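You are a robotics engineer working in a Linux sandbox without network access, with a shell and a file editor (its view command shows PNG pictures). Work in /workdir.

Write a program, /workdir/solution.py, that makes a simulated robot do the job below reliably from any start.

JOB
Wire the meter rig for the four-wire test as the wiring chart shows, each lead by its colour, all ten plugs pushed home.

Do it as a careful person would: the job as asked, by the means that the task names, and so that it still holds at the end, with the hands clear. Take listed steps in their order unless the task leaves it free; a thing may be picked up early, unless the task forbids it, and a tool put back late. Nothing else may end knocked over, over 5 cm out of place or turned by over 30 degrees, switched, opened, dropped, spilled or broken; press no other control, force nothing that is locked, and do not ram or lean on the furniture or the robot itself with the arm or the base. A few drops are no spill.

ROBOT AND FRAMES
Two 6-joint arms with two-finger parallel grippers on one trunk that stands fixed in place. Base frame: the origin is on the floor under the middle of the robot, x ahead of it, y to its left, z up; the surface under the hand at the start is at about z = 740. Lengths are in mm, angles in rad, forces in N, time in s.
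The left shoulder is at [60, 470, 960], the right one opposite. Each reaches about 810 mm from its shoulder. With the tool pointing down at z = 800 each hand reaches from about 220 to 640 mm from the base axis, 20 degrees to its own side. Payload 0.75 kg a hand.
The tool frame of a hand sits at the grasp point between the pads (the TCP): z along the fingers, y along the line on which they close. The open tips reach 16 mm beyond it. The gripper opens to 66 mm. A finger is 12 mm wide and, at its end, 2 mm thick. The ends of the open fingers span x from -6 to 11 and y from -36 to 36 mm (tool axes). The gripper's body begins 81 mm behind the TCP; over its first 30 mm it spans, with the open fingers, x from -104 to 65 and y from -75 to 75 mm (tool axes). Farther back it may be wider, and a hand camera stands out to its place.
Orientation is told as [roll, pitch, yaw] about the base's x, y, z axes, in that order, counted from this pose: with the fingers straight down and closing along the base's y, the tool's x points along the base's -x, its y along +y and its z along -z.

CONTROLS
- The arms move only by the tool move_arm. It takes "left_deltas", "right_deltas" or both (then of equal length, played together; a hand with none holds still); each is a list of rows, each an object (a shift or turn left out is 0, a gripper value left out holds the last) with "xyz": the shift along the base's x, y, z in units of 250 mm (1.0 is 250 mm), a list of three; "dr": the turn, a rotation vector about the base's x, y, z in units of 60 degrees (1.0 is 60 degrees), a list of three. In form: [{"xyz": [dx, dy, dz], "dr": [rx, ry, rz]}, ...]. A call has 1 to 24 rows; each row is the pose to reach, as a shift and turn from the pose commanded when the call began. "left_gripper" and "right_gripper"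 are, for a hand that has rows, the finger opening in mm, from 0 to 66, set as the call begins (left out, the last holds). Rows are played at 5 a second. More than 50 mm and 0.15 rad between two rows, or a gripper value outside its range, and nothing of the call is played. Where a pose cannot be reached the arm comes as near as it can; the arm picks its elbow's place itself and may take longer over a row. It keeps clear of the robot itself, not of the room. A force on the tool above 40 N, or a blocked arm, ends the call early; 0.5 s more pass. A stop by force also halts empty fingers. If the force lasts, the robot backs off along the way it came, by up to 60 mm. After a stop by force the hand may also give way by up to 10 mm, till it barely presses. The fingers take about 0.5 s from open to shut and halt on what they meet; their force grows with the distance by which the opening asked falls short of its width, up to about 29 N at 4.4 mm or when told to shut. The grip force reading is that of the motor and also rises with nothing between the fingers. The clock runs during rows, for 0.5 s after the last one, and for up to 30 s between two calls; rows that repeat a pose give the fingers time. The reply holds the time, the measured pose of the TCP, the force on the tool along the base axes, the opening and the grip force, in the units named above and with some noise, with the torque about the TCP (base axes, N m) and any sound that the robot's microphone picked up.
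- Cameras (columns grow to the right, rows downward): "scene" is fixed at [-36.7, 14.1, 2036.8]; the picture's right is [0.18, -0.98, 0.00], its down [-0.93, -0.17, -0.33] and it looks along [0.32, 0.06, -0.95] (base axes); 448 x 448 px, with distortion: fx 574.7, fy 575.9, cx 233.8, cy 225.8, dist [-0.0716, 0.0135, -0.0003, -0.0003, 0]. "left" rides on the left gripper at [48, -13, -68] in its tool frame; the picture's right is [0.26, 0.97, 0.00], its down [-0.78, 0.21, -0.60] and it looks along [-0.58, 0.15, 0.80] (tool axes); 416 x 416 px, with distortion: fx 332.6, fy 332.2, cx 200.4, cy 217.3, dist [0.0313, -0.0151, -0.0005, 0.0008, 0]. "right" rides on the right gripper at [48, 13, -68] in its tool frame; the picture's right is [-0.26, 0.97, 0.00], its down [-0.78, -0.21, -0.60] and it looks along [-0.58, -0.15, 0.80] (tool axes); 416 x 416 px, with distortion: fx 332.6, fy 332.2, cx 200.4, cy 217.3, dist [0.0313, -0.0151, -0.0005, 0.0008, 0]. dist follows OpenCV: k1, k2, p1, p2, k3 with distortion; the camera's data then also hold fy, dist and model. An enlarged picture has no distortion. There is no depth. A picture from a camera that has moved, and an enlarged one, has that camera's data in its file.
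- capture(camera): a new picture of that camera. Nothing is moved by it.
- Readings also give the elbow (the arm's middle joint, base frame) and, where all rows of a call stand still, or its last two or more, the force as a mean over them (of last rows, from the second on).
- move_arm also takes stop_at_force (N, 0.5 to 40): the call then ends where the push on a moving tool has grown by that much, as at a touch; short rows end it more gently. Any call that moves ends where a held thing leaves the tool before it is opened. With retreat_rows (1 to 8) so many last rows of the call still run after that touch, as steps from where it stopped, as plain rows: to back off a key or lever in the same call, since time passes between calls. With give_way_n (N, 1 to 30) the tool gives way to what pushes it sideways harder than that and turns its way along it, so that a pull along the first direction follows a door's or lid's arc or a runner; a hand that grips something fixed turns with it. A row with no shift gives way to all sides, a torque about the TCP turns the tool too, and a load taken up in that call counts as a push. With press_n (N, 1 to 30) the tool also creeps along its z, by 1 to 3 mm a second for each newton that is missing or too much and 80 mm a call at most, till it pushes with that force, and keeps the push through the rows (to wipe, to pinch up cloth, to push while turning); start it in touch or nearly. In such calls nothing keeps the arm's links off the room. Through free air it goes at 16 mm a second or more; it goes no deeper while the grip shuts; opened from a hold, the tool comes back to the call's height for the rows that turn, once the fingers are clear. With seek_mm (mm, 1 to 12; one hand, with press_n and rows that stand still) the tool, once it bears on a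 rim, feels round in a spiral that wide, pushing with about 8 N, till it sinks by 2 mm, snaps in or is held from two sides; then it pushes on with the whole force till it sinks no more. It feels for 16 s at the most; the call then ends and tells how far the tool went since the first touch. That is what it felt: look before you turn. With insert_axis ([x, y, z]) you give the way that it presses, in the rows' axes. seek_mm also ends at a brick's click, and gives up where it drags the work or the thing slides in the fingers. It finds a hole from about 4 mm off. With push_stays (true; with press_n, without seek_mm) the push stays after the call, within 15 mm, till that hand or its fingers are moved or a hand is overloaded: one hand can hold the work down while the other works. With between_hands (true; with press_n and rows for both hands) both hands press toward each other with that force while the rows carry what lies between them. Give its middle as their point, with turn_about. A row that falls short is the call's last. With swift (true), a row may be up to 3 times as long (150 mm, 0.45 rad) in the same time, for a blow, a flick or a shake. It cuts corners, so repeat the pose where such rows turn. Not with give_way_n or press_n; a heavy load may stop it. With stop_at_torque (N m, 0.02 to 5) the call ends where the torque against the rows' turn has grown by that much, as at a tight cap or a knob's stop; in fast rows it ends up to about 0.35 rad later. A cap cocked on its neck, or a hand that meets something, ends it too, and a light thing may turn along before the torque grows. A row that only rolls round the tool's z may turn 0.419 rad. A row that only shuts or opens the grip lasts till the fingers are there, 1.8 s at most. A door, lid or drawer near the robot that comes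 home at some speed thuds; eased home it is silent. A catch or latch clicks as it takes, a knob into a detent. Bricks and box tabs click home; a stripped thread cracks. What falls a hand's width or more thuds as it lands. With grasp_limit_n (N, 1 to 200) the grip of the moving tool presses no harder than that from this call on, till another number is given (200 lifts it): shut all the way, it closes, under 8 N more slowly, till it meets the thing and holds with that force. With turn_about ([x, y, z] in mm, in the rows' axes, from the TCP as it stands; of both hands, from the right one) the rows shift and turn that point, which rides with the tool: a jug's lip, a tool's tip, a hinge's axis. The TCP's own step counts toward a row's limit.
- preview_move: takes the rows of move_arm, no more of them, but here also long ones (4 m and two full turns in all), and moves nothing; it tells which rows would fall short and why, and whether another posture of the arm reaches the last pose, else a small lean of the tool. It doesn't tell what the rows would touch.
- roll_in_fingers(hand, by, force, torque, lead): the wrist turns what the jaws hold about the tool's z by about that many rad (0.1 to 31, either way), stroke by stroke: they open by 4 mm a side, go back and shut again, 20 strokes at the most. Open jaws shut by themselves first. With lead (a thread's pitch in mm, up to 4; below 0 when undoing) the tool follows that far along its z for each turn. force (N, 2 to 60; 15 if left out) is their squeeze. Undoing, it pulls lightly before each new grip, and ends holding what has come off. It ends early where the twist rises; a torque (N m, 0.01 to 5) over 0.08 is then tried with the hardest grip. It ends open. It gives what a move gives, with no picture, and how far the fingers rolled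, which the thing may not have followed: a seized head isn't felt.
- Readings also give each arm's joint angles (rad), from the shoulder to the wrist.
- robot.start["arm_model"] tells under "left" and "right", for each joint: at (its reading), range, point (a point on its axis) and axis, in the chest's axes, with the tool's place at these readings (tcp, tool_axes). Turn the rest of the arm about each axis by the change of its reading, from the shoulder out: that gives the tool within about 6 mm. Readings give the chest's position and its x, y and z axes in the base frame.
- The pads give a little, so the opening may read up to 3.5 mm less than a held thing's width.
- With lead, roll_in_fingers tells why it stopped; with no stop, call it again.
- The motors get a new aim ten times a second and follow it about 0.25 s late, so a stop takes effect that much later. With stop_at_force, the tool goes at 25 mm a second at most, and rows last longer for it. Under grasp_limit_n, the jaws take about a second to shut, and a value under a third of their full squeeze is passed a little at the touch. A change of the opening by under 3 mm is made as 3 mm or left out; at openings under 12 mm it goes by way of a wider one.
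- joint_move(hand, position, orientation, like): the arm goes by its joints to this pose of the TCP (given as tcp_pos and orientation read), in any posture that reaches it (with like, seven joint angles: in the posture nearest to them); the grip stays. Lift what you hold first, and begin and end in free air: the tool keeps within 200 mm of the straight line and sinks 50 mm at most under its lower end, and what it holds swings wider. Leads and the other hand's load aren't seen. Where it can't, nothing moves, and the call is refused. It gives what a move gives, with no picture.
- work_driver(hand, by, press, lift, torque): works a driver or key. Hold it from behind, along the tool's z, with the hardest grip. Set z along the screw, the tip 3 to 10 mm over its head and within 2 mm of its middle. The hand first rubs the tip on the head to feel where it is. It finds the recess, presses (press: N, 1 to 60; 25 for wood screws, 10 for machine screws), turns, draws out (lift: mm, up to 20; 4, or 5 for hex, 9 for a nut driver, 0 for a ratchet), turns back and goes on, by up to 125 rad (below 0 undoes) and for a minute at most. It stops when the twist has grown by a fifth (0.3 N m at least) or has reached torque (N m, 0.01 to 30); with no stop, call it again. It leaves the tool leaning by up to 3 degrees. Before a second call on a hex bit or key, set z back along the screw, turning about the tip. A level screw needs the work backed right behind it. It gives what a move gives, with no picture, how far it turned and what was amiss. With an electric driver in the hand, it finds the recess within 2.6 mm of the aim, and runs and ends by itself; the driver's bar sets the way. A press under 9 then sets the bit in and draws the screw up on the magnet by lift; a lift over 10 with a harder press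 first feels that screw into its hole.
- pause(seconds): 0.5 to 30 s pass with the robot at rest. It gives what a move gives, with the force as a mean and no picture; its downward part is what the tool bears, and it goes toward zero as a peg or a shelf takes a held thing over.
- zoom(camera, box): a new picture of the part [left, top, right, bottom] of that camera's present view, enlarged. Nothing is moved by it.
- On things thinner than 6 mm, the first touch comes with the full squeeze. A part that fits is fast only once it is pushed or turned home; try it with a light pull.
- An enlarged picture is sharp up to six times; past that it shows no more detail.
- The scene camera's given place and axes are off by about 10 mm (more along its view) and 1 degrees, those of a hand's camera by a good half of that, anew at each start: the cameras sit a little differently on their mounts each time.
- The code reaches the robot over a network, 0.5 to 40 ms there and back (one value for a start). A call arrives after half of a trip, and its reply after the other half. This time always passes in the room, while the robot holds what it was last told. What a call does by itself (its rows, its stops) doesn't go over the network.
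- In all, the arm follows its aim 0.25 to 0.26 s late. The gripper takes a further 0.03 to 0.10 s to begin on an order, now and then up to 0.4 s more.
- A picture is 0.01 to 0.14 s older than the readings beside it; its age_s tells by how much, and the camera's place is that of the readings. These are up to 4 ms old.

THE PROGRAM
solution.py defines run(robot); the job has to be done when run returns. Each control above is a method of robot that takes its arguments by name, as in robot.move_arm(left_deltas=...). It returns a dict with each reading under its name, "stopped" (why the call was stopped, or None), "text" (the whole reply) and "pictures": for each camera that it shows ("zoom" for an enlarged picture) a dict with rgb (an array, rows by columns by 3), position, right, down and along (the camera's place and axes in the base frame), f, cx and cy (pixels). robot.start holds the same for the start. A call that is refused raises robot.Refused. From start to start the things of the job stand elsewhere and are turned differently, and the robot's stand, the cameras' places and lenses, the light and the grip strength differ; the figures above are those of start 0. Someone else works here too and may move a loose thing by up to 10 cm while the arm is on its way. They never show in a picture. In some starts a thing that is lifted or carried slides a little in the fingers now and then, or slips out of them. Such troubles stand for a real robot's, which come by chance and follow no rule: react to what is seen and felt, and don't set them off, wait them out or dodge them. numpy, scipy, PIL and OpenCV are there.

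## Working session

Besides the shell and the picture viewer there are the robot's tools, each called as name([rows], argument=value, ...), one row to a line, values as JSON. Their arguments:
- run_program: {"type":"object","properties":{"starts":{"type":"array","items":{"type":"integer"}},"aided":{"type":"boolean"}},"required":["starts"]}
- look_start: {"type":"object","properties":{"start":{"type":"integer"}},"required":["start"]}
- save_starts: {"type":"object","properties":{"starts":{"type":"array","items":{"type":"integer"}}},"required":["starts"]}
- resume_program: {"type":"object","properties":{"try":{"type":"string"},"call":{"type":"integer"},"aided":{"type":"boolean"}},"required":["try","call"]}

Start 0 reads:
clock: 0.0
left_tcp_pos: [404.6, 274.9, 1021.7]
left_orientation: [0.009, 0.012, -0.002]
left_ft_force: [0.1, 0.4, 1.0]
left_ft_torque: [0.01, 0.01, -0.02]
left_finger_gap: 65.9
left_finger_force: 0.1
left_joint angles: [0.515, 0.138, 0.0, 1.524, -0.002, 1.494, 0.513]
left_elbow: [147.1, 421.1, 1249.2]
right_tcp_pos: [335.5, -106.4, 1021.9]
right_orientation: [-0.013, 0.009, 0.003]
right_ft_force: [0.3, -0.7, 0.3]
right_ft_torque: [0.0, -0.03, -0.01]
right_finger_gap: 65.9
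right_finger_force: 0.0
right_joint angles: [0.922, 0.351, 0.0, 1.218, 0.0, 1.588, 0.918]
right_elbow: [155.8, -342.9, 1220.8]
chest position: [-0.1, 0.1, 960.1]
chest axes: [[1.0, 0.0004, 0.0], [-0.0004, 1.0, 0.0], [0.0, 0.0, 1.0]]
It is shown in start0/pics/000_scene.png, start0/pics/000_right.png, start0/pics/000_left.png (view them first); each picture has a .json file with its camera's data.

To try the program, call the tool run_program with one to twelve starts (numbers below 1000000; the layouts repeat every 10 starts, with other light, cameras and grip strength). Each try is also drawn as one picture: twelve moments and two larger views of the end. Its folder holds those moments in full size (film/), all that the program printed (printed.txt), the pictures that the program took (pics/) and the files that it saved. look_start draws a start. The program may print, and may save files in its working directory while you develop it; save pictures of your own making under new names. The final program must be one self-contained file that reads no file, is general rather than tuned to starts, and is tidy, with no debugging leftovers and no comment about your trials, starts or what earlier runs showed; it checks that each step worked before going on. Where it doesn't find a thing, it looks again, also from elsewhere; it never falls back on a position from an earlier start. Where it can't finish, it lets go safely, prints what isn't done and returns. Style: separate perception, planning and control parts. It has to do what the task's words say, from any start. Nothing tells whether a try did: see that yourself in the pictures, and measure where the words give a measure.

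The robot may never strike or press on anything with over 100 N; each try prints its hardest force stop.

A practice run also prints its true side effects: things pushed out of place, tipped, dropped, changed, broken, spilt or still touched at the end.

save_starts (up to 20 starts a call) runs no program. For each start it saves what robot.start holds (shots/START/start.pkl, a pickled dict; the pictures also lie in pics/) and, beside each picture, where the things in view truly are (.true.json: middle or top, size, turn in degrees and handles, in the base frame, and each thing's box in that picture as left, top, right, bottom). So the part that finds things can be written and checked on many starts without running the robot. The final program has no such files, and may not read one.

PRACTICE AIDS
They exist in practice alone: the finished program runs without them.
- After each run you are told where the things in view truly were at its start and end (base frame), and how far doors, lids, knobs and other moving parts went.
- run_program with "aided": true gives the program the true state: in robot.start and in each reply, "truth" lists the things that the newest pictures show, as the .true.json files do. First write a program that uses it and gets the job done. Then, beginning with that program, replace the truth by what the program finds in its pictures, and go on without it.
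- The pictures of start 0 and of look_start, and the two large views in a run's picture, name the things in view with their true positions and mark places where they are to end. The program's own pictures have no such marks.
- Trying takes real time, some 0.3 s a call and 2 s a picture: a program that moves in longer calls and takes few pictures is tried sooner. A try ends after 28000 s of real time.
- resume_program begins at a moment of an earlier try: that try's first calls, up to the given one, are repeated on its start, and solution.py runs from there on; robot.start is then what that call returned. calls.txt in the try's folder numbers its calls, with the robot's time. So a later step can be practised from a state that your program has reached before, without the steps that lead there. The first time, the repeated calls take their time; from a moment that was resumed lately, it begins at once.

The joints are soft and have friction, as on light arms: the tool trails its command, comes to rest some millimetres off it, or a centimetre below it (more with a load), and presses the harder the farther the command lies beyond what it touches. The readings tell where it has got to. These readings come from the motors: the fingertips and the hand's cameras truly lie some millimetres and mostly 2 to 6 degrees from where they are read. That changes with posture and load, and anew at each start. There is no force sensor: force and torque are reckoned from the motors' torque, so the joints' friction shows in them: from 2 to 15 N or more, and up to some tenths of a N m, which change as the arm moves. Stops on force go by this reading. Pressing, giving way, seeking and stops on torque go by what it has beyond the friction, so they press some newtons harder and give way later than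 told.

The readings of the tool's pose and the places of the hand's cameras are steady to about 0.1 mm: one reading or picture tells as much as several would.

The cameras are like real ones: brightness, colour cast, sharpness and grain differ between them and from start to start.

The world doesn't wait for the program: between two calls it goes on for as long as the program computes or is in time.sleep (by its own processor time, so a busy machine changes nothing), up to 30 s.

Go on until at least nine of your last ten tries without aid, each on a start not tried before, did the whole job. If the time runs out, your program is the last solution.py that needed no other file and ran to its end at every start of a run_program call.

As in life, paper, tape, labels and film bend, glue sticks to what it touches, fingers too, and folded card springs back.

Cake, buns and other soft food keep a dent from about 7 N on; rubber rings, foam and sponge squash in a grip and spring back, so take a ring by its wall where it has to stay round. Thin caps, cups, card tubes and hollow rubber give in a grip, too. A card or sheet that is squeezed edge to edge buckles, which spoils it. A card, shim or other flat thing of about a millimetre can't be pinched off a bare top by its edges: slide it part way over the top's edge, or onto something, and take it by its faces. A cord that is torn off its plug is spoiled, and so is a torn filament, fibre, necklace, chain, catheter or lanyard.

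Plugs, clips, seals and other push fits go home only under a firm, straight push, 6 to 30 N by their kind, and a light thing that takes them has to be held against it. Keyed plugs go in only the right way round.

```bash
cd /workdir && ls -laR . | head -50 && cat start0/pics/*.json && nproc && free -g && python3 -c "import cv2, scipy, numpy; print(cv2.__version__, scipy.__version__, numpy.__version__)"
```

```text
.:
total 16
drwxr-xr-x  4 agent agent 4096 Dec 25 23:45 .
drwxr-xr-x 22 root  root  4096 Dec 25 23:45 ..
drwxr-xr-x  2 agent agent 4096 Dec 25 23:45 pics
drwxr-xr-x  3 agent agent 4096 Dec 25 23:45 start0

./pics:
total 8
drwxr-xr-x 2 agent agent 4096 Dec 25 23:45 .
drwxr-xr-x 4 agent agent 4096 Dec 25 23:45 ..

./start0:
total 12
drwxr-xr-x 3 agent agent 4096 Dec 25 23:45 .
drwxr-xr-x 4 agent agent 4096 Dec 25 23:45 ..
drwxr-xr-x 2 agent agent 4096 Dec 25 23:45 pics

./start0/pics:
total 744
drwxr-xr-x 2 agent agent   4096 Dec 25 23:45 .
drwxr-xr-x 3 agent agent   4096 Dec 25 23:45 ..
-rw-r--r-- 1 agent agent    274 Jan  1  1970 000_left.json
-rw-r--r-- 1 agent agent 207044 Jan  1  1970 000_left.png
-rw-r--r-- 1 agent agent    276 Jan  1  1970 000_right.json
-rw-r--r-- 1 agent agent 266283 Jan  1  1970 000_right.png
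-rw-r--r-- 1 agent agent    273 Jan  1  1970 000_scene.json
-rw-r--r-- 1 agent agent 260374 Jan  1  1970 000_scene.png
{"position": [357.9, 262.0, 1089.5], "right": [-0.2555, 0.9668, 0.0108], "down": [0.7824, 0.2001, 0.5897], "along": [0.568, 0.1591, -0.8075], "f": 332.6, "cx": 200.4, "cy": 217.3, "fy": 332.2, "dist": [0.0313, -0.0151, -0.0005, 0.0008, 0], "model": "radial", "age_s": 0.031}{"position": [288.7, -93.8, 1089.8], "right": [0.251, 0.9679, -0.0137], "down": [0.7817, -0.1943, 0.5926], "along": [0.5709, -0.1594, -0.8053], "f": 332.6, "cx": 200.4, "cy": 217.3, "fy": 332.2, "dist": [0.0313, -0.0151, -0.0005, 0.0008, 0], "model": "radial", "age_s": 0.046}{"position": [-36.7, 14.1, 2036.8], "right": [0.1829, -0.9831, 0.0], "down": [-0.9296, -0.173, -0.3253], "along": [0.3198, 0.0595, -0.9456], "f": 574.7, "cx": 233.8, "cy": 225.8, "fy": 575.9, "dist": [-0.0716, 0.0135, -0.0003, -0.0003, 0], "model": "radial", "age_s": 0.04}2
               total        used        free      shared  buff/cache   available
Mem:               3           0           3           0           0           3
Swap:              0           0           0
4.12.0 1.16.1 2.3.5
```

View /workdir/start0/pics/000_scene.png

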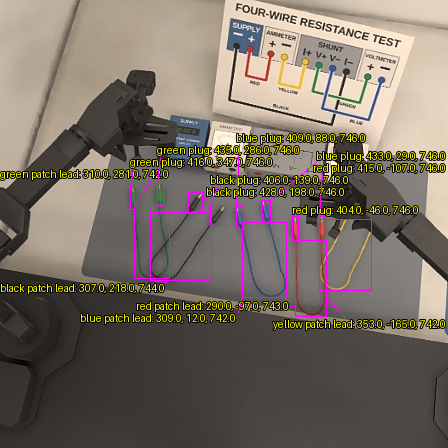

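View /workdir/start0/pics/000_right.png

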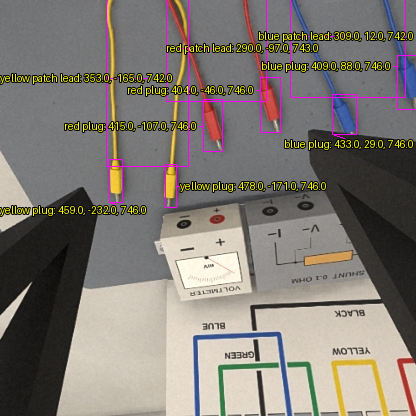

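View /workdir/start0/pics/000_left.png

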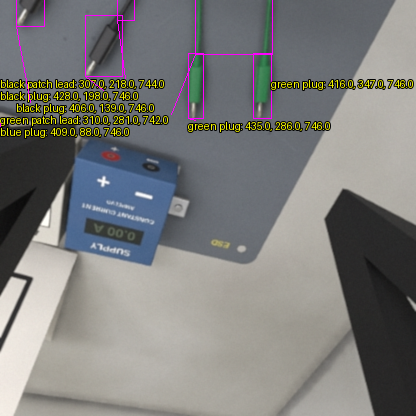

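save_starts(starts=[0,1,2,3,4,5,6,7,8,9,10,11,12,13,14,15,16,17,18,19])

```text
shots/0: start.pkl, pics/000_scene.true.json, pics/000_right.true.json, pics/000_left.true.json
shots/1: start.pkl, pics/000_scene.true.json, pics/000_right.true.json, pics/000_left.true.json
shots/2: start.pkl, pics/000_scene.true.json, pics/000_right.true.json, pics/000_left.true.json
shots/3: start.pkl, pics/000_scene.true.json, pics/000_right.true.json, pics/000_left.true.json
shots/4: start.pkl, pics/000_scene.true.json, pics/000_right.true.json, pics/000_left.true.json
shots/5: start.pkl, pics/000_scene.true.json, pics/000_right.true.json, pics/000_left.true.json
shots/6: start.pkl, pics/000_scene.true.json, pics/000_right.true.json, pics/000_left.true.json
shots/7: start.pkl, pics/000_scene.true.json, pics/000_right.true.json, pics/000_left.true.json
shots/8: start.pkl, pics/000_scene.true.json, pics/000_right.true.json, pics/000_left.true.json
shots/9: start.pkl, pics/000_scene.true.json, pics/000_right.true.json, pics/000_left.true.json
shots/10: start.pkl, pics/000_scene.true.json, pics/000_right.true.json, pics/000_left.true.json
shots/11: start.pkl, pics/000_scene.true.json, pics/000_right.true.json, pics/000_left.true.json
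shots/12: start.pkl, pics/000_scene.true.json, pics/000_right.true.json, pics/000_left.true.json
shots/13: start.pkl, pics/000_scene.true.json, pics/000_right.true.json, pics/000_left.true.json
shots/14: start.pkl, pics/000_scene.true.json, pics/000_right.true.json, pics/000_left.true.json
shots/15: start.pkl, pics/000_scene.true.json, pics/000_right.true.json, pics/000_left.true.json
shots/16: start.pkl, pics/000_scene.true.json, pics/000_right.true.json, pics/000_left.true.json
shots/17: start.pkl, pics/000_scene.true.json, pics/000_right.true.json, pics/000_left.true.json
shots/18: start.pkl, pics/000_scene.true.json, pics/000_right.true.json, pics/000_left.true.json
shots/19: start.pkl, pics/000_scene.true.json, pics/000_right.true.json, pics/000_left.true.json
```

look_start(start=1)

```text
clock: 0.0
left_tcp_pos: [334.0, 251.7, 1101.1]
left_orientation: [0.009, 0.01, -0.002]
left_ft_force: [-0.3, 0.4, -0.9]
left_ft_torque: [0.02, 0.0, -0.03]
left_finger_gap: 66.0
left_finger_force: 0.1
left_joint angles: [0.674, -0.012, 0.0, 1.45, 0.0, 1.719, 0.67]
left_elbow: [104.1, 435.1, 1261.1]
right_tcp_pos: [342.4, -77.6, 971.1]
right_orientation: [-0.012, 0.009, 0.005]
right_ft_force: [1.0, 0.3, -0.4]
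right_ft_torque: [-0.01, 0.04, 0.04]
right_finger_gap: 66.0
right_finger_force: 0.1
right_joint angles: [0.946, 0.466, 0.0, 1.206, 0.002, 1.485, 0.941]
right_elbow: [169.8, -317.1, 1200.9]
chest position: [0.0, -0.1, 960.2]
chest axes: [[1.0, 0.0, 0.0], [0.0, 1.0, 0.0], [0.0, 0.0, 1.0]]
pictures: runs/002_start1/pics/000_scene.png, runs/002_start1/pics/000_right.png, runs/002_start1/pics/000_left.png
```

```bash
cd /workdir && ls shots/0 shots/0/pics && cat shots/0/pics/000_scene.true.json && echo && python3 -c "
import pickle
s=pickle.load(open('shots/0/start.pkl','rb'))
for k,v in s.items():
    if k=='pictures':
        for c,p in v.items(): print(c,{kk:(vv if kk!='rgb' else vv.shape) for kk,vv in p.items()})
    else: print(k,':',v)
"
```

```text
shots/0:
pics
start.pkl

shots/0/pics:
000_left.json
000_left.png
000_left.true.json
000_right.json
000_right.png
000_right.true.json
000_scene.json
000_scene.png
000_scene.true.json
{"time_s": 0.0, "things": [{"name": "black patch lead", "centre": [307.0, 218.0, 744.0], "corners": [[236.0, 223.0, 743.0], [382.0, 151.0, 746.0], [403.0, 208.0, 746.0], [252.0, 269.0, 746.0]], "top_z": 747.0, "box": [150, 212, 211, 280]}, {"name": "black plug", "centre": [428.0, 198.0, 746.0], "size": [12.0, 12.0, 57.0], "yaw": -111.0, "tilt": 90, "foot_top_z": [740.0, 752.0], "box": [188, 192, 202, 213]}, {"name": "black plug", "centre": [406.0, 139.0, 746.0], "size": [12.0, 12.0, 57.0], "yaw": -116.0, "tilt": 90, "foot_top_z": [740.0, 752.0], "box": [210, 205, 225, 225]}, {"name": "red patch lead", "centre": [290.0, -97.0, 743.0], "corners": [[215.0, -87.0, 742.0], [216.0, -125.0, 742.0], [387.0, -110.0, 746.0], [377.0, -51.0, 746.0]], "top_z": 746.0, "box": [295, 240, 326, 316]}, {"name": "red plug", "centre": [404.0, -46.0, 746.0], "size":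 [12.0, 12.0, 57.0], "yaw": -79.0, "tilt": 90, "foot_top_z": [740.0, 752.0], "box": [292, 216, 298, 240]}, {"name": "red plug", "centre": [415.0, -107.0, 746.0], "size": [12.0, 12.0, 57.0], "yaw": -84.0, "tilt": 90, "foot_top_z": [740.0, 752.0], "box": [319, 216, 325, 240]}, {"name": "yellow patch lead", "centre": [353.0, -165.0, 742.0], "corners": [[279.0, -168.0, 742.0], [433.0, -224.0, 746.0], [451.0, -163.0, 746.0], [299.0, -120.0, 742.0]], "top_z": 746.0, "box": [319, 219, 371, 290]}, {"name": "yellow plug", "centre": [478.0, -171.0, 746.0], "size": [12.0, 12.0, 57.0], "yaw": -108.0, "tilt": 90, "foot_top_z": [740.0, 752.0]}, {"name": "yellow plug", "centre": [459.0, -232.0, 746.0], "size": [12.0, 12.0, 57.0], "yaw": -108.0, "tilt": 90, "foot_top_z": [740.0, 752.0]}, {"name": "green patch lead", "centre": [310.0, 281.0, 742.0], "corners": [[234.0, 279.0, 742.0], [253.0, 237.0, 742.0], [408.0, 280.0, 746.0], [390.0, 339.0, 746.0]], "top_z": 746.0, "box": [134, 205, 169, 278]}, {"name": "green plug", "centre": [416.0, 347.0, 746.0], "size": [12.0, 12.0, 57.0], "yaw": -72.0, "tilt": 90, "foot_top_z": [740.0, 752.0], "box": [130, 187, 137, 209]}, {"name": "green plug", "centre": [435.0, 286.0, 746.0], "size": [12.0, 12.0, 57.0], "yaw": -77.0, "tilt": 90, "foot_top_z": [740.0, 752.0], "box": [157, 183, 163, 206]}, {"name": "blue patch lead", "centre": [309.0, 12.0, 742.0], "corners": [[238.0, 3.0, 742.0], [255.0, -40.0, 742.0], [408.0, 19.0, 746.0], [383.0, 78.0, 746.0]], "top_z": 746.0, "box": [242, 222, 286, 297]}, {"name": "blue plug", "centre": [409.0, 88.0, 746.0], "size": [12.0, 12.0, 57.0], "yaw": -67.0, "tilt": 90, "foot_top_z": [740.0, 752.0], "box": [236, 206, 243, 229]}, {"name": "blue plug", "centre": [433.0, 29.0, 746.0], "size": [12.0, 12.0, 57.0], "yaw": -67.0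, "tilt": 90, "foot_top_z": [740.0, 752.0], "box": [262, 200, 270, 223]}]}
stopped : None
text : clock: 0.0
left_tcp_pos: [404.6, 274.9, 1021.7]
left_orientation: [0.009, 0.012, -0.002]
left_ft_force: [0.1, 0.4, 1.0]
left_ft_torque: [0.01, 0.01, -0.02]
left_finger_gap: 65.9
left_finger_force: 0.1
left_joint angles: [0.515, 0.138, 0.0, 1.524, -0.002, 1.494, 0.513]
left_elbow: [147.1, 421.1, 1249.2]
right_tcp_pos: [335.5, -106.4, 1021.9]
right_orientation: [-0.013, 0.009, 0.003]
right_ft_force: [0.3, -0.7, 0.3]
right_ft_torque: [0.0, -0.03, -0.01]
right_finger_gap: 65.9
right_finger_force: 0.0
right_joint angles: [0.922, 0.351, 0.0, 1.218, 0.0, 1.588, 0.918]
right_elbow: [155.8, -342.9, 1220.8]
chest position: [-0.1, 0.1, 960.1]
chest axes: [[1.0, 0.0004, 0.0], [-0.0004, 1.0, 0.0], [0.0, 0.0, 1.0]]
clock : 0.0
left_tcp_pos : [404.6, 274.9, 1021.7]
left_orientation : [0.009, 0.012, -0.002]
left_ft_force : [0.1, 0.4, 1.0]
left_ft_torque : [0.01, 0.01, -0.02]
left_finger_gap : 65.9
left_finger_force : 0.1
left_joint angles : [0.515, 0.138, 0.0, 1.524, -0.002, 1.494, 0.513]
left_elbow : [147.1, 421.1, 1249.2]
right_tcp_pos : [335.5, -106.4, 1021.9]
right_orientation : [-0.013, 0.009, 0.003]
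right_ft_force : [0.3, -0.7, 0.3]
right_ft_torque : [0.0, -0.03, -0.01]
right_finger_gap : 65.9
right_finger_force : 0.0
right_joint angles : [0.922, 0.351, 0.0, 1.218, 0.0, 1.588, 0.918]
right_elbow : [155.8, -342.9, 1220.8]
chest position : [-0.1, 0.1, 960.1]
chest axes : [[1.0, 0.0004, 0.0], [-0.0004, 1.0, 0.0], [0.0, 0.0, 1.0]]
scene {'position': array([ -36.7,   14.1, 2036.8]), 'right': array([ 0.1829, -0.9831,  0.    ]), 'down': array([-0.9296, -0.173 , -0.3253]), 'along': array([ 0.3198,  0.0595, -0.9456]), 'f': 574.7, 'cx': 233.8, 'cy': 225.8, 'fy': 575.9, 'dist': array([-0.0716,  0.0135, -0.0003, -0.0003,  0.    ]), 'model': 'radial', 'age_s': 0.04, 'rgb': (448, 448, 3)}
right {'position': array([ 288.7,  -93.8, 1089.8]), 'right': array([ 0.251 ,  0.9679, -0.0137]), 'down': array([ 0.7817, -0.1943,  0.5926]), 'along': array([ 0.5709, -0.1594, -0.8053]), 'f': 332.6, 'cx': 200.4, 'cy': 217.3, 'fy': 332.2, 'dist': array([ 0.0313, -0.0151, -0.0005,  0.0008,  0.    ]), 'model': 'radial', 'age_s': 0.046, 'rgb': (416, 416, 3)}
left {'position': array([ 357.9,  262. , 1089.5]), 'right': array([-0.2555,  0.9668,  0.0108]), 'down': array([0.7824, 0.2001, 0.5897]), 'along': array([ 0.568 ,  0.1591, -0.8075]), 'f': 332.6, 'cx': 200.4, 'cy': 217.3, 'fy': 332.2, 'dist': array([ 0.0313, -0.0151, -0.0005,  0.0008,  0.    ]), 'model': 'radial', 'age_s': 0.031, 'rgb': (416, 416, 3)}
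arm_model : {'left': {'at': [0.51557, 0.13858, 0.0, 1.5242, -0.00122, 1.49418, 0.51278], 'range': [[-3.05433, 3.05433], [-1.81514, 1.22173], [0.0, 0.0], [0.03491, 3.10669], [-3.05433, 3.05433], [-1.8326, 2.19911], [-3.05433, 3.05433]], 'point': [[60.0, 470.0, -48.0], [60.0, 470.0, 0.0], [60.0, 470.0, 0.0], [147.3, 420.5, 288.9], [320.6, 322.3, 270.6], [407.2, 273.2, 261.4], [405.9, 274.1, 156.7]], 'axis': [[0.0, 0.0, -1.0], [0.4931, 0.87, 0.0], [0.0, 0.0, 0.0], [0.4931, 0.87, 0.0], [-0.8663, 0.491, 0.0917], [0.4932, 0.8699, 0.0012], [0.0126, -0.0086, 0.9999]], 'slides': [False, False, False, False, False, False, False], 'tcp': [404.8, 274.9, 61.7], 'tool_axes': [[-0.9999, 0.0021, 0.0119], [0.0022, 1.0, 0.0086], [-0.0118, 0.0086, -0.9999]]}, 'right': {'at': [0.92241, 0.35133, 0.0, 1.21807, 0.00035, 1.58755, 0.91822], 'range': [[-3.05433, 3.05433], [-1.81514, 1.22173], [0.0, 0.0], [0.03491, 3.10669], [-3.05433, 3.05433], [-1.8326, 2.19911], [-3.05433, 3.05433]], 'point': [[60.0, -470.0, -48.1], [60.0, -470.0, 0.0], [60.0, -470.0, 0.0], [156.1, -343.2, 261.2], [276.9, -183.7, 261.5], [337.3, -104.0, 261.6], [336.3, -105.3, 156.9]], 'axis': [[0.0, 0.0, 1.0], [-0.797, 0.6039, 0.0], [0.0, 0.0, 0.0], [-0.797, 0.6039, 0.0], [0.6039, 0.797, 0.0014], [-0.797, 0.6039, 0.0004], [-0.0096, -0.012, -0.9999]], 'slides': [False, False, False, False, False, False, False], 'tcp': [335.5, -106.4, 61.9], 'tool_axes': [[-1.0, -0.0033, 0.0088], [-0.0034, 0.9999, -0.0119], [-0.0088, -0.012, -0.9999]]}}
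```

```bash
cd /workdir && mkdir -p my && python3 -c "
import pickle, numpy as np, cv2
ims=[]
for i in range(10):
    s=pickle.load(open(f'shots/{i}/start.pkl','rb'))
    ims.append(s['pictures']['scene']['rgb'])
for j in range(3):
    sub=ims[4*j:4*j+4]
    while len(sub)<4: sub.append(np.zeros_like(ims[0]))
    sub=[cv2.resize(x,None,fx=1.6,fy=1.6,interpolation=cv2.INTER_CUBIC) for x in sub]
    m=np.vstack([np.hstack(sub[:2]),np.hstack(sub[2:])])
    cv2.imwrite(f'my/scenes{j}.png',m[...,::-1])
"
```

```text
(no output)
```

View /workdir/my/scenes0.png

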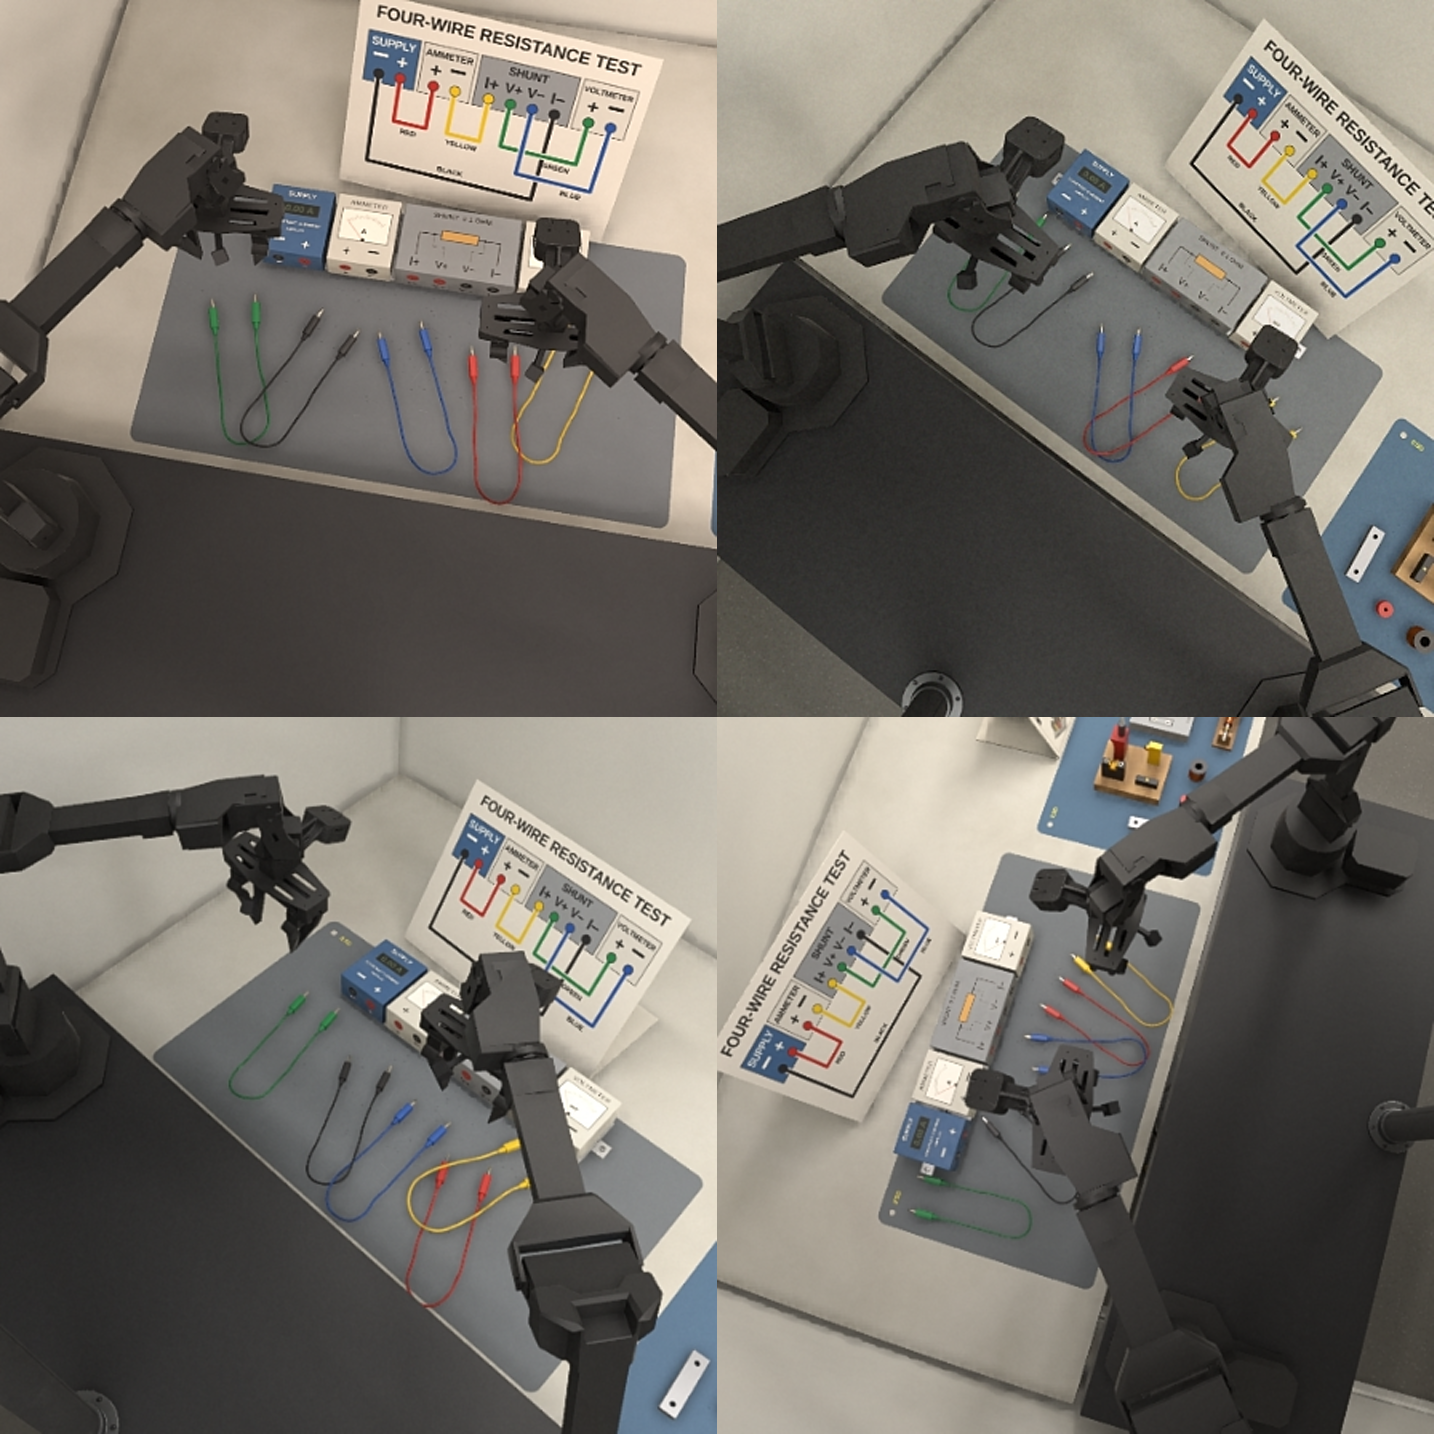

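View /workdir/my/scenes1.png

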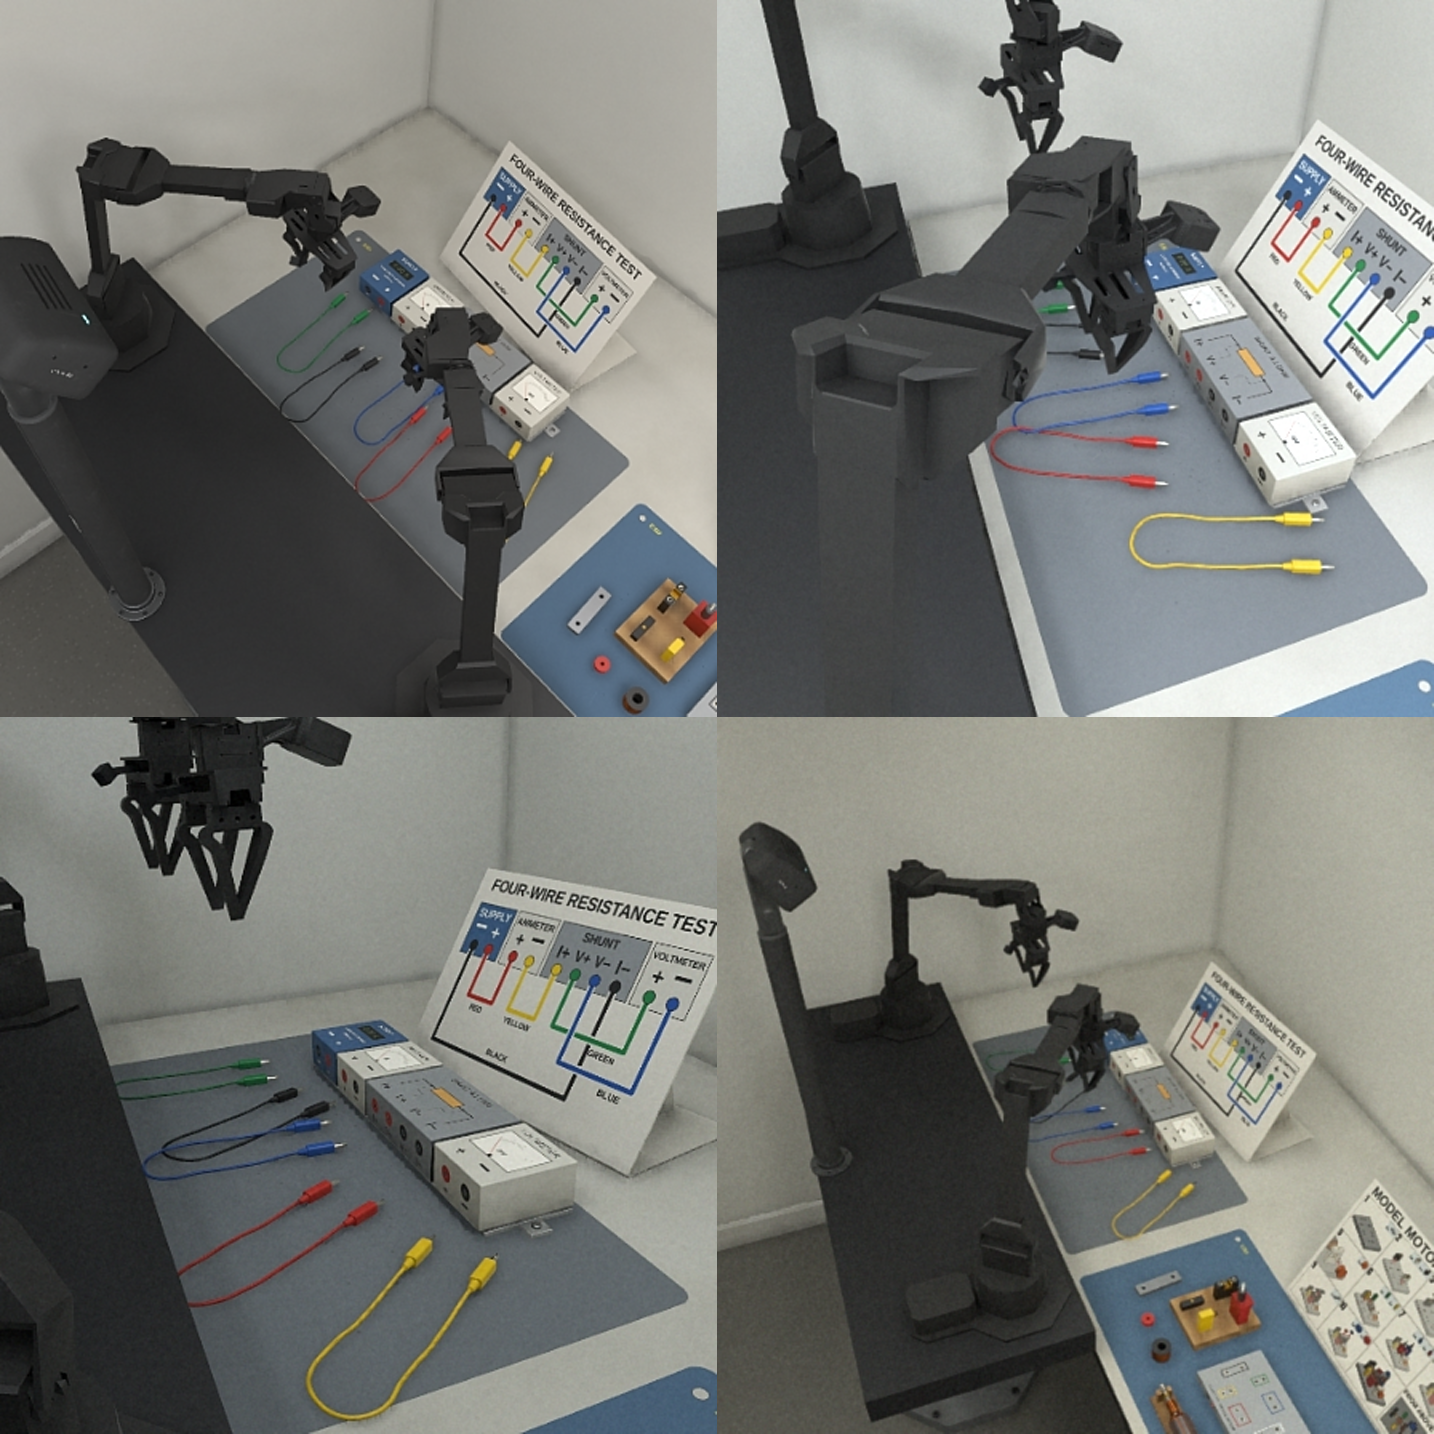

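View /workdir/my/scenes2.png

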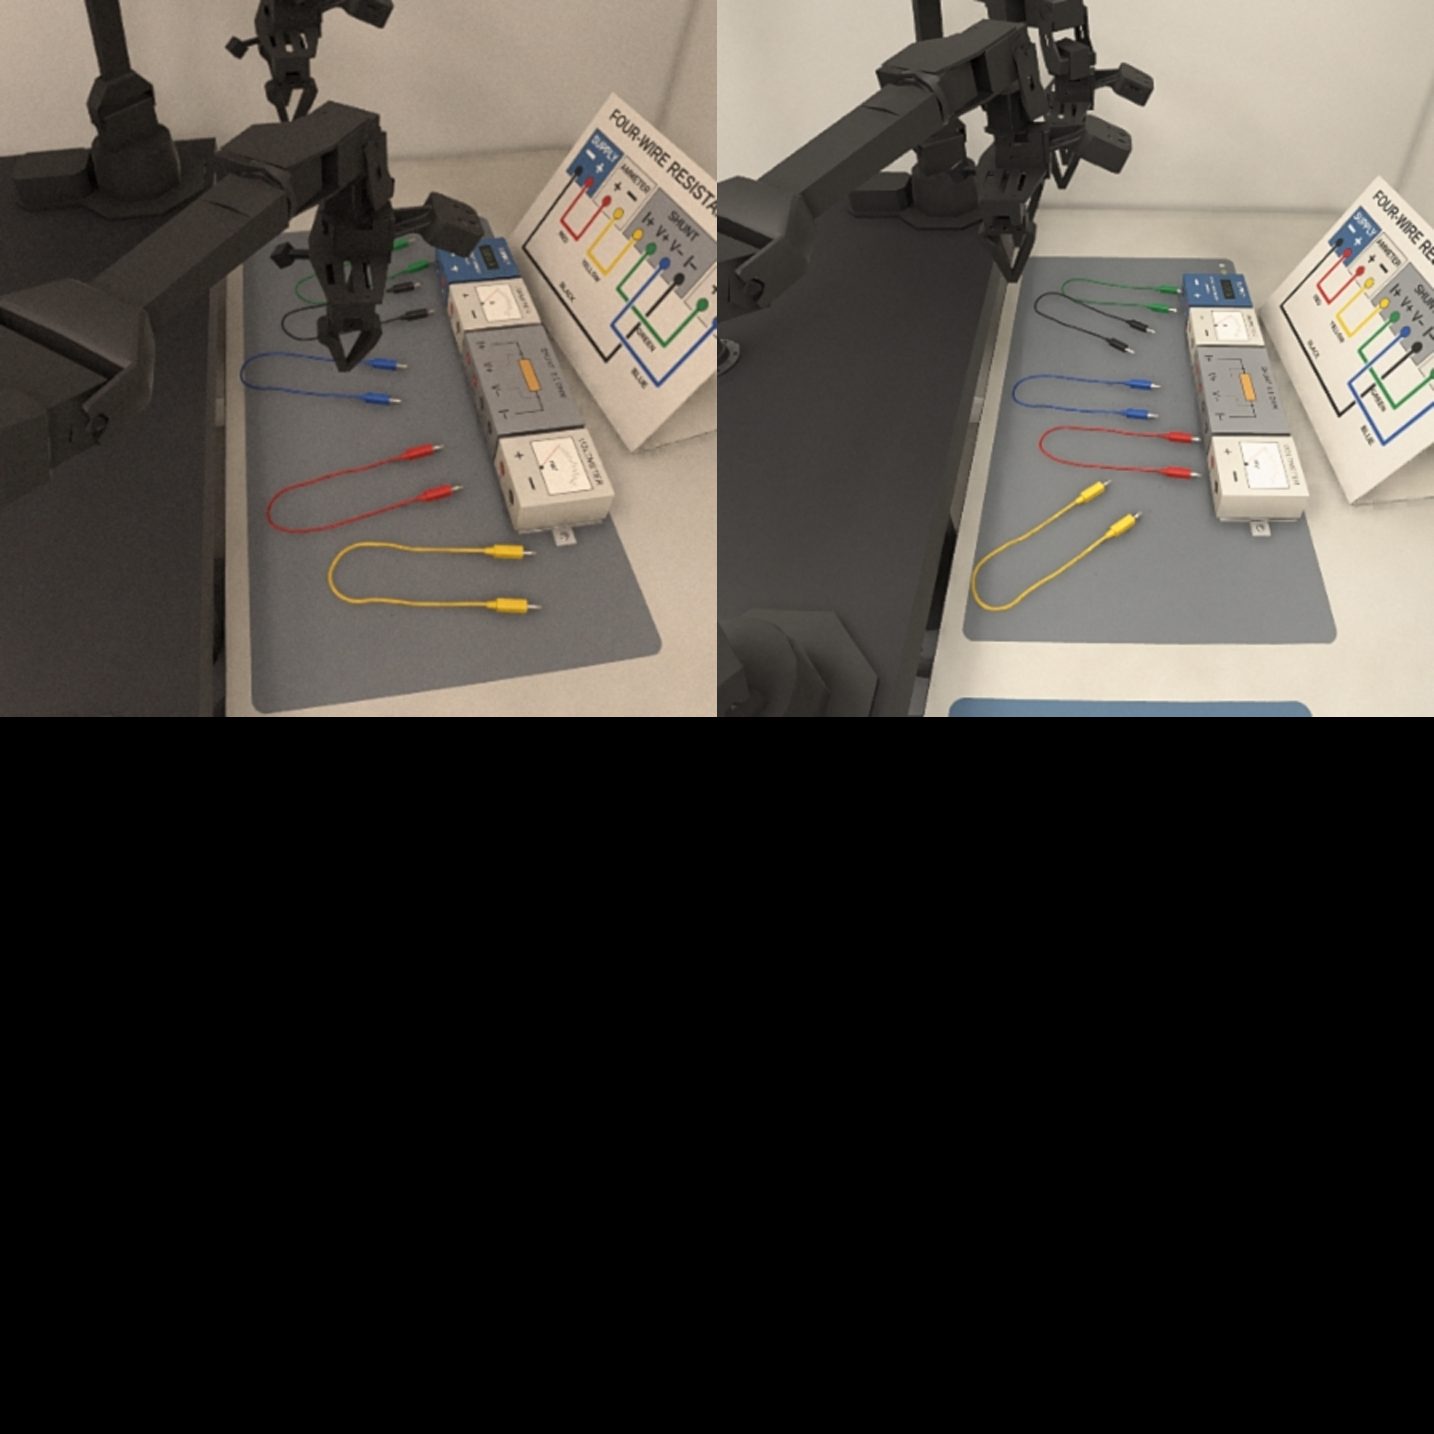

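```bash
cd /workdir && python3 -c "
import json,glob,pickle,numpy as np
for i in range(20):
    s=pickle.load(open(f'shots/{i}/start.pkl','rb'))
    seen={}
    for c in ['scene','left','right']:
        t=json.load(open(f'shots/{i}/pics/000_{c}.true.json'))
        for th in t['things']:
            seen[(th['name'],tuple(th.get('centre',[])))]=th
    print('start',i,'L',s['left_tcp_pos'],'R',s['right_tcp_pos'],'cam',s['pictures']['scene']['position'],'f',s['pictures']['scene']['f'],s['pictures']['left']['f'],s['pictures']['right']['f'], s['chest position'])
    if i<10 or i==10:
      print('   ', '; '.join(f\"{k[0][:3]} {[int(x) for x in k[1]]} {int(th.get('yaw',0))}\" for k,th in seen.items() if 'lead' not in k[0]))
    print('   ',set(k[0] for k in seen if 'plug' not in k[0] and 'lead' not in k[0]))
"
```

```text
start 0 L [404.6, 274.9, 1021.7] R [335.5, -106.4, 1021.9] cam [ -36.7   14.1 2036.8] f 574.7 332.6 332.6 [-0.1, 0.1, 960.1]
    bla [428, 198, 746] -111; bla [406, 139, 746] -116; red [404, -46, 746] -79; red [415, -107, 746] -84; yel [478, -171, 746] -108; yel [459, -232, 746] -108; gre [416, 347, 746] -72; gre [435, 286, 746] -77; blu [409, 88, 746] -67; blu [433, 29, 746] -67
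    set()
start 1 L [334.0, 251.7, 1101.1] R [342.4, -77.6, 971.1] cam [ 212.1   40.6 1772.1] f 383.6 332.6 332.6 [0.0, -0.1, 960.2]
    bla [459, 277, 746] -105; bla [443, 215, 746] -105; red [430, -5, 746] -110; red [399, -61, 746] -112; yel [459, -162, 746] -110; yel [436, -222, 746] -110; gre [479, 400, 746] -87; gre [482, 336, 746] -87; blu [381, 127, 746] -57; blu [415, 76, 746] -61; ste [355, -435, 745] -86
    {'steel bridge'}
start 2 L [348.1, 231.5, 1068.2] R [339.6, -95.1, 1039.7] cam [-158.  -400.5 1876.7] f 539.7 332.6 332.6 [0.0, -0.0, 960.0]
    bla [408, 177, 746] -62; bla [436, 120, 746] -71; red [377, -53, 746] -66; red [404, -112, 746] -66; yel [486, -104, 746] -113; yel [461, -163, 746] -113; gre [451, 331, 746] -80; gre [462, 268, 746] -80; blu [414, 56, 746] -87; blu [420, -7, 746] -90
    set()
start 3 L [319.2, 151.1, 1029.4] R [332.6, -116.2, 1001.8] cam [ 269.7  186.6 1748.8] f 334.3 332.6 332.6 [-0.0, 0.0, 960.0]
    bla [477, 199, 746] -122; bla [443, 145, 746] -122; red [435, -48, 746] -106; red [417, -110, 746] -109; yel [409, -158, 746] -118; yel [379, -215, 746] -118; gre [552, 388, 746] -87; gre [555, 325, 746] -87; blu [412, 65, 746] -81; blu [445, 9, 746] -79
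    set()
start 4 L [311.3, 167.6, 1066.5] R [338.7, -97.1, 971.2] cam [-283.9 -625.8 2235.3] f 574.7 332.6 332.6 [-0.2, -0.2, 960.1]
    bla [400, 178, 746] -94; bla [412, 136, 746] -94; red [403, -12, 746] -83; red [411, -76, 746] -83; yel [488, -185, 746] -72; yel [508, -246, 746] -72; gre [467, 300, 746] -81; gre [476, 237, 746] -88; blu [481, 67, 746] -88; blu [483, 3, 746] -88; ste [355, -485, 745] -86
    {'steel bridge'}
start 5 L [348.8, 230.3, 1050.3] R [341.3, -84.3, 971.2] cam [ 160.2 -605.  1459. ] f 443.3 332.6 332.6 [-0.0, -0.0, 959.9]
    bla [425, 197, 746] -116; bla [397, 139, 746] -116; red [412, -47, 746] -115; red [386, -106, 746] -117; yel [540, -218, 746] -111; yel [517, -278, 746] -111; gre [394, 324, 746] -100; gre [383, 261, 746] -100; blu [463, 65, 746] -97; blu [449, 4, 746] -100; wir [739, 43, 873] -90
    {'wiring chart'}
start 6 L [260.6, 126.8, 1072.8] R [276.1, -81.4, 1064.5] cam [ 127.  -754.3 1185.8] f 506.0 332.6 332.6 [-0.0, -0.0, 959.9]
    bla [398, 199, 746] -69; bla [420, 140, 746] -69; red [354, -53, 746] -65; red [380, -111, 746] -65; yel [401, -194, 746] -54; yel [438, -246, 746] -54; gre [384, 330, 746] -98; gre [375, 266, 746] -98; blu [394, 98, 746] -94; blu [388, 35, 746] -95
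    set()
start 7 L [312.7, 164.5, 1100.8] R [333.1, -115.5, 1008.3] cam [ -173.2 -1515.8  2226. ] f 574.7 332.6 332.6 [0.1, 0.1, 960.0]
    bla [418, 192, 746] -61; bla [446, 135, 746] -66; red [479, -58, 746] -98; red [470, -121, 746] -98; yel [492, -214, 746] -63; yel [521, -271, 746] -63; gre [427, 322, 746] -101; gre [415, 259, 746] -101; blu [423, 53, 746] -100; blu [432, -13, 746] -96
    set()
start 8 L [303.4, 181.0, 1086.7] R [336.3, -103.5, 1006.4] cam [ 298.9 -596.5 1482.6] f 451.2 332.6 332.6 [-0.0, 0.0, 960.0]
    bla [462, 251, 746] -82; bla [472, 188, 746] -82; red [431, -62, 746] -80; red [441, -125, 746] -80; yel [504, -215, 746] -102; yel [491, -277, 746] -102; gre [472, 361, 746] -69; gre [495, 301, 746] -69; blu [410, 92, 746] -107; blu [391, 31, 746] -107
    set()
start 9 L [308.5, 171.6, 1052.8] R [274.7, -88.1, 1074.4] cam [ 358.3 -642.1 1425.9] f 377.9 332.6 332.6 [0.1, -0.0, 959.9]
    bla [435, 198, 746] -122; bla [398, 146, 746] -126; red [485, -55, 746] -97; red [476, -118, 746] -97; yel [357, -149, 746] -52; yel [397, -200, 746] -52; gre [498, 309, 746] -99; gre [477, 252, 746] -104; blu [433, 54, 746] -97; blu [424, -10, 746] -97
    set()
start 10 L [367.9, 197.1, 1026.0] R [272.3, -95.7, 1089.1] cam [-194.7 -401.  1328.8] f 382.4 332.6 332.6 [-0.1, 0.0, 959.9]
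    bla [428, 198, 746] -111; bla [406, 139, 746] -116; red [404, -46, 746] -79; red [415, -107, 746] -84; yel [478, -171, 746] -108; yel [459, -232, 746] -108; gre [416, 347, 746] -72; gre [435, 286, 746] -77; blu [409, 88, 746] -67; blu [433, 29, 746] -67
    set()
start 11 L [437.6, 386.1, 1005.7] R [340.6, -88.6, 1041.6] cam [-338.9 -849.2 2025.2] f 574.7 332.6 332.6 [-0.0, -0.3, 960.1]
    set()
start 12 L [363.6, 205.5, 1007.6] R [268.3, -106.8, 1069.2] cam [ 233.5 -193.  1708.4] f 410.5 332.6 332.6 [-0.0, 0.1, 960.0]
    {'wiring chart'}
start 13 L [367.0, 198.8, 999.7] R [331.2, -121.2, 1041.9] cam [-215.9 -320.5 1863.4] f 574.7 332.6 332.6 [0.1, 0.1, 960.0]
    set()
start 14 L [322.4, 144.8, 1038.6] R [391.7, -141.2, 971.2] cam [ 115.5 -662.4 1356.9] f 433.8 332.6 332.6 [-0.1, 0.0, 959.9]
    {'wiring chart'}
start 15 L [365.3, 202.4, 1032.8] R [391.4, -141.7, 971.7] cam [  81.6  -43.5 2088.4] f 574.7 332.6 332.6 [0.1, -0.2, 959.9]
    {'wiring chart'}
start 16 L [312.3, 166.9, 1078.0] R [272.2, -94.6, 1073.9] cam [ 142.8 -727.2 1266.6] f 493.8 332.6 332.6 [0.1, 0.1, 959.9]
    set()
start 17 L [437.4, 302.8, 1013.2] R [390.1, -144.8, 971.9] cam [ 134.3 -721.8 1224.8] f 503.2 332.6 332.6 [0.1, 0.1, 960.1]
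    {'wiring chart'}
start 18 L [384.9, 232.4, 1024.1] R [344.0, -77.8, 1040.9] cam [ 132.3 -756.8 1073.8] f 574.7 332.6 332.6 [-0.0, 0.2, 960.1]
    {'wiring chart'}
start 19 L [302.1, 183.2, 1096.8] R [337.9, -99.0, 971.2] cam [ 165.9  -19.2 1739.4] f 397.2 332.6 332.6 [0.1, -0.0, 959.9]
    set()
```

```bash
cd /workdir && python3 -c "
import pickle, numpy as np, cv2
ims=[]
for i in range(10,20):
    s=pickle.load(open(f'shots/{i}/start.pkl','rb'))
    ims.append(s['pictures']['scene']['rgb'])
ims+= [np.zeros_like(ims[0])]*2
m=np.vstack([np.hstack(ims[4*j:4*j+4]) for j in range(3)])
cv2.imwrite(f'my/scenes3.png',m[...,::-1])
"
```

```text
(no output)
```

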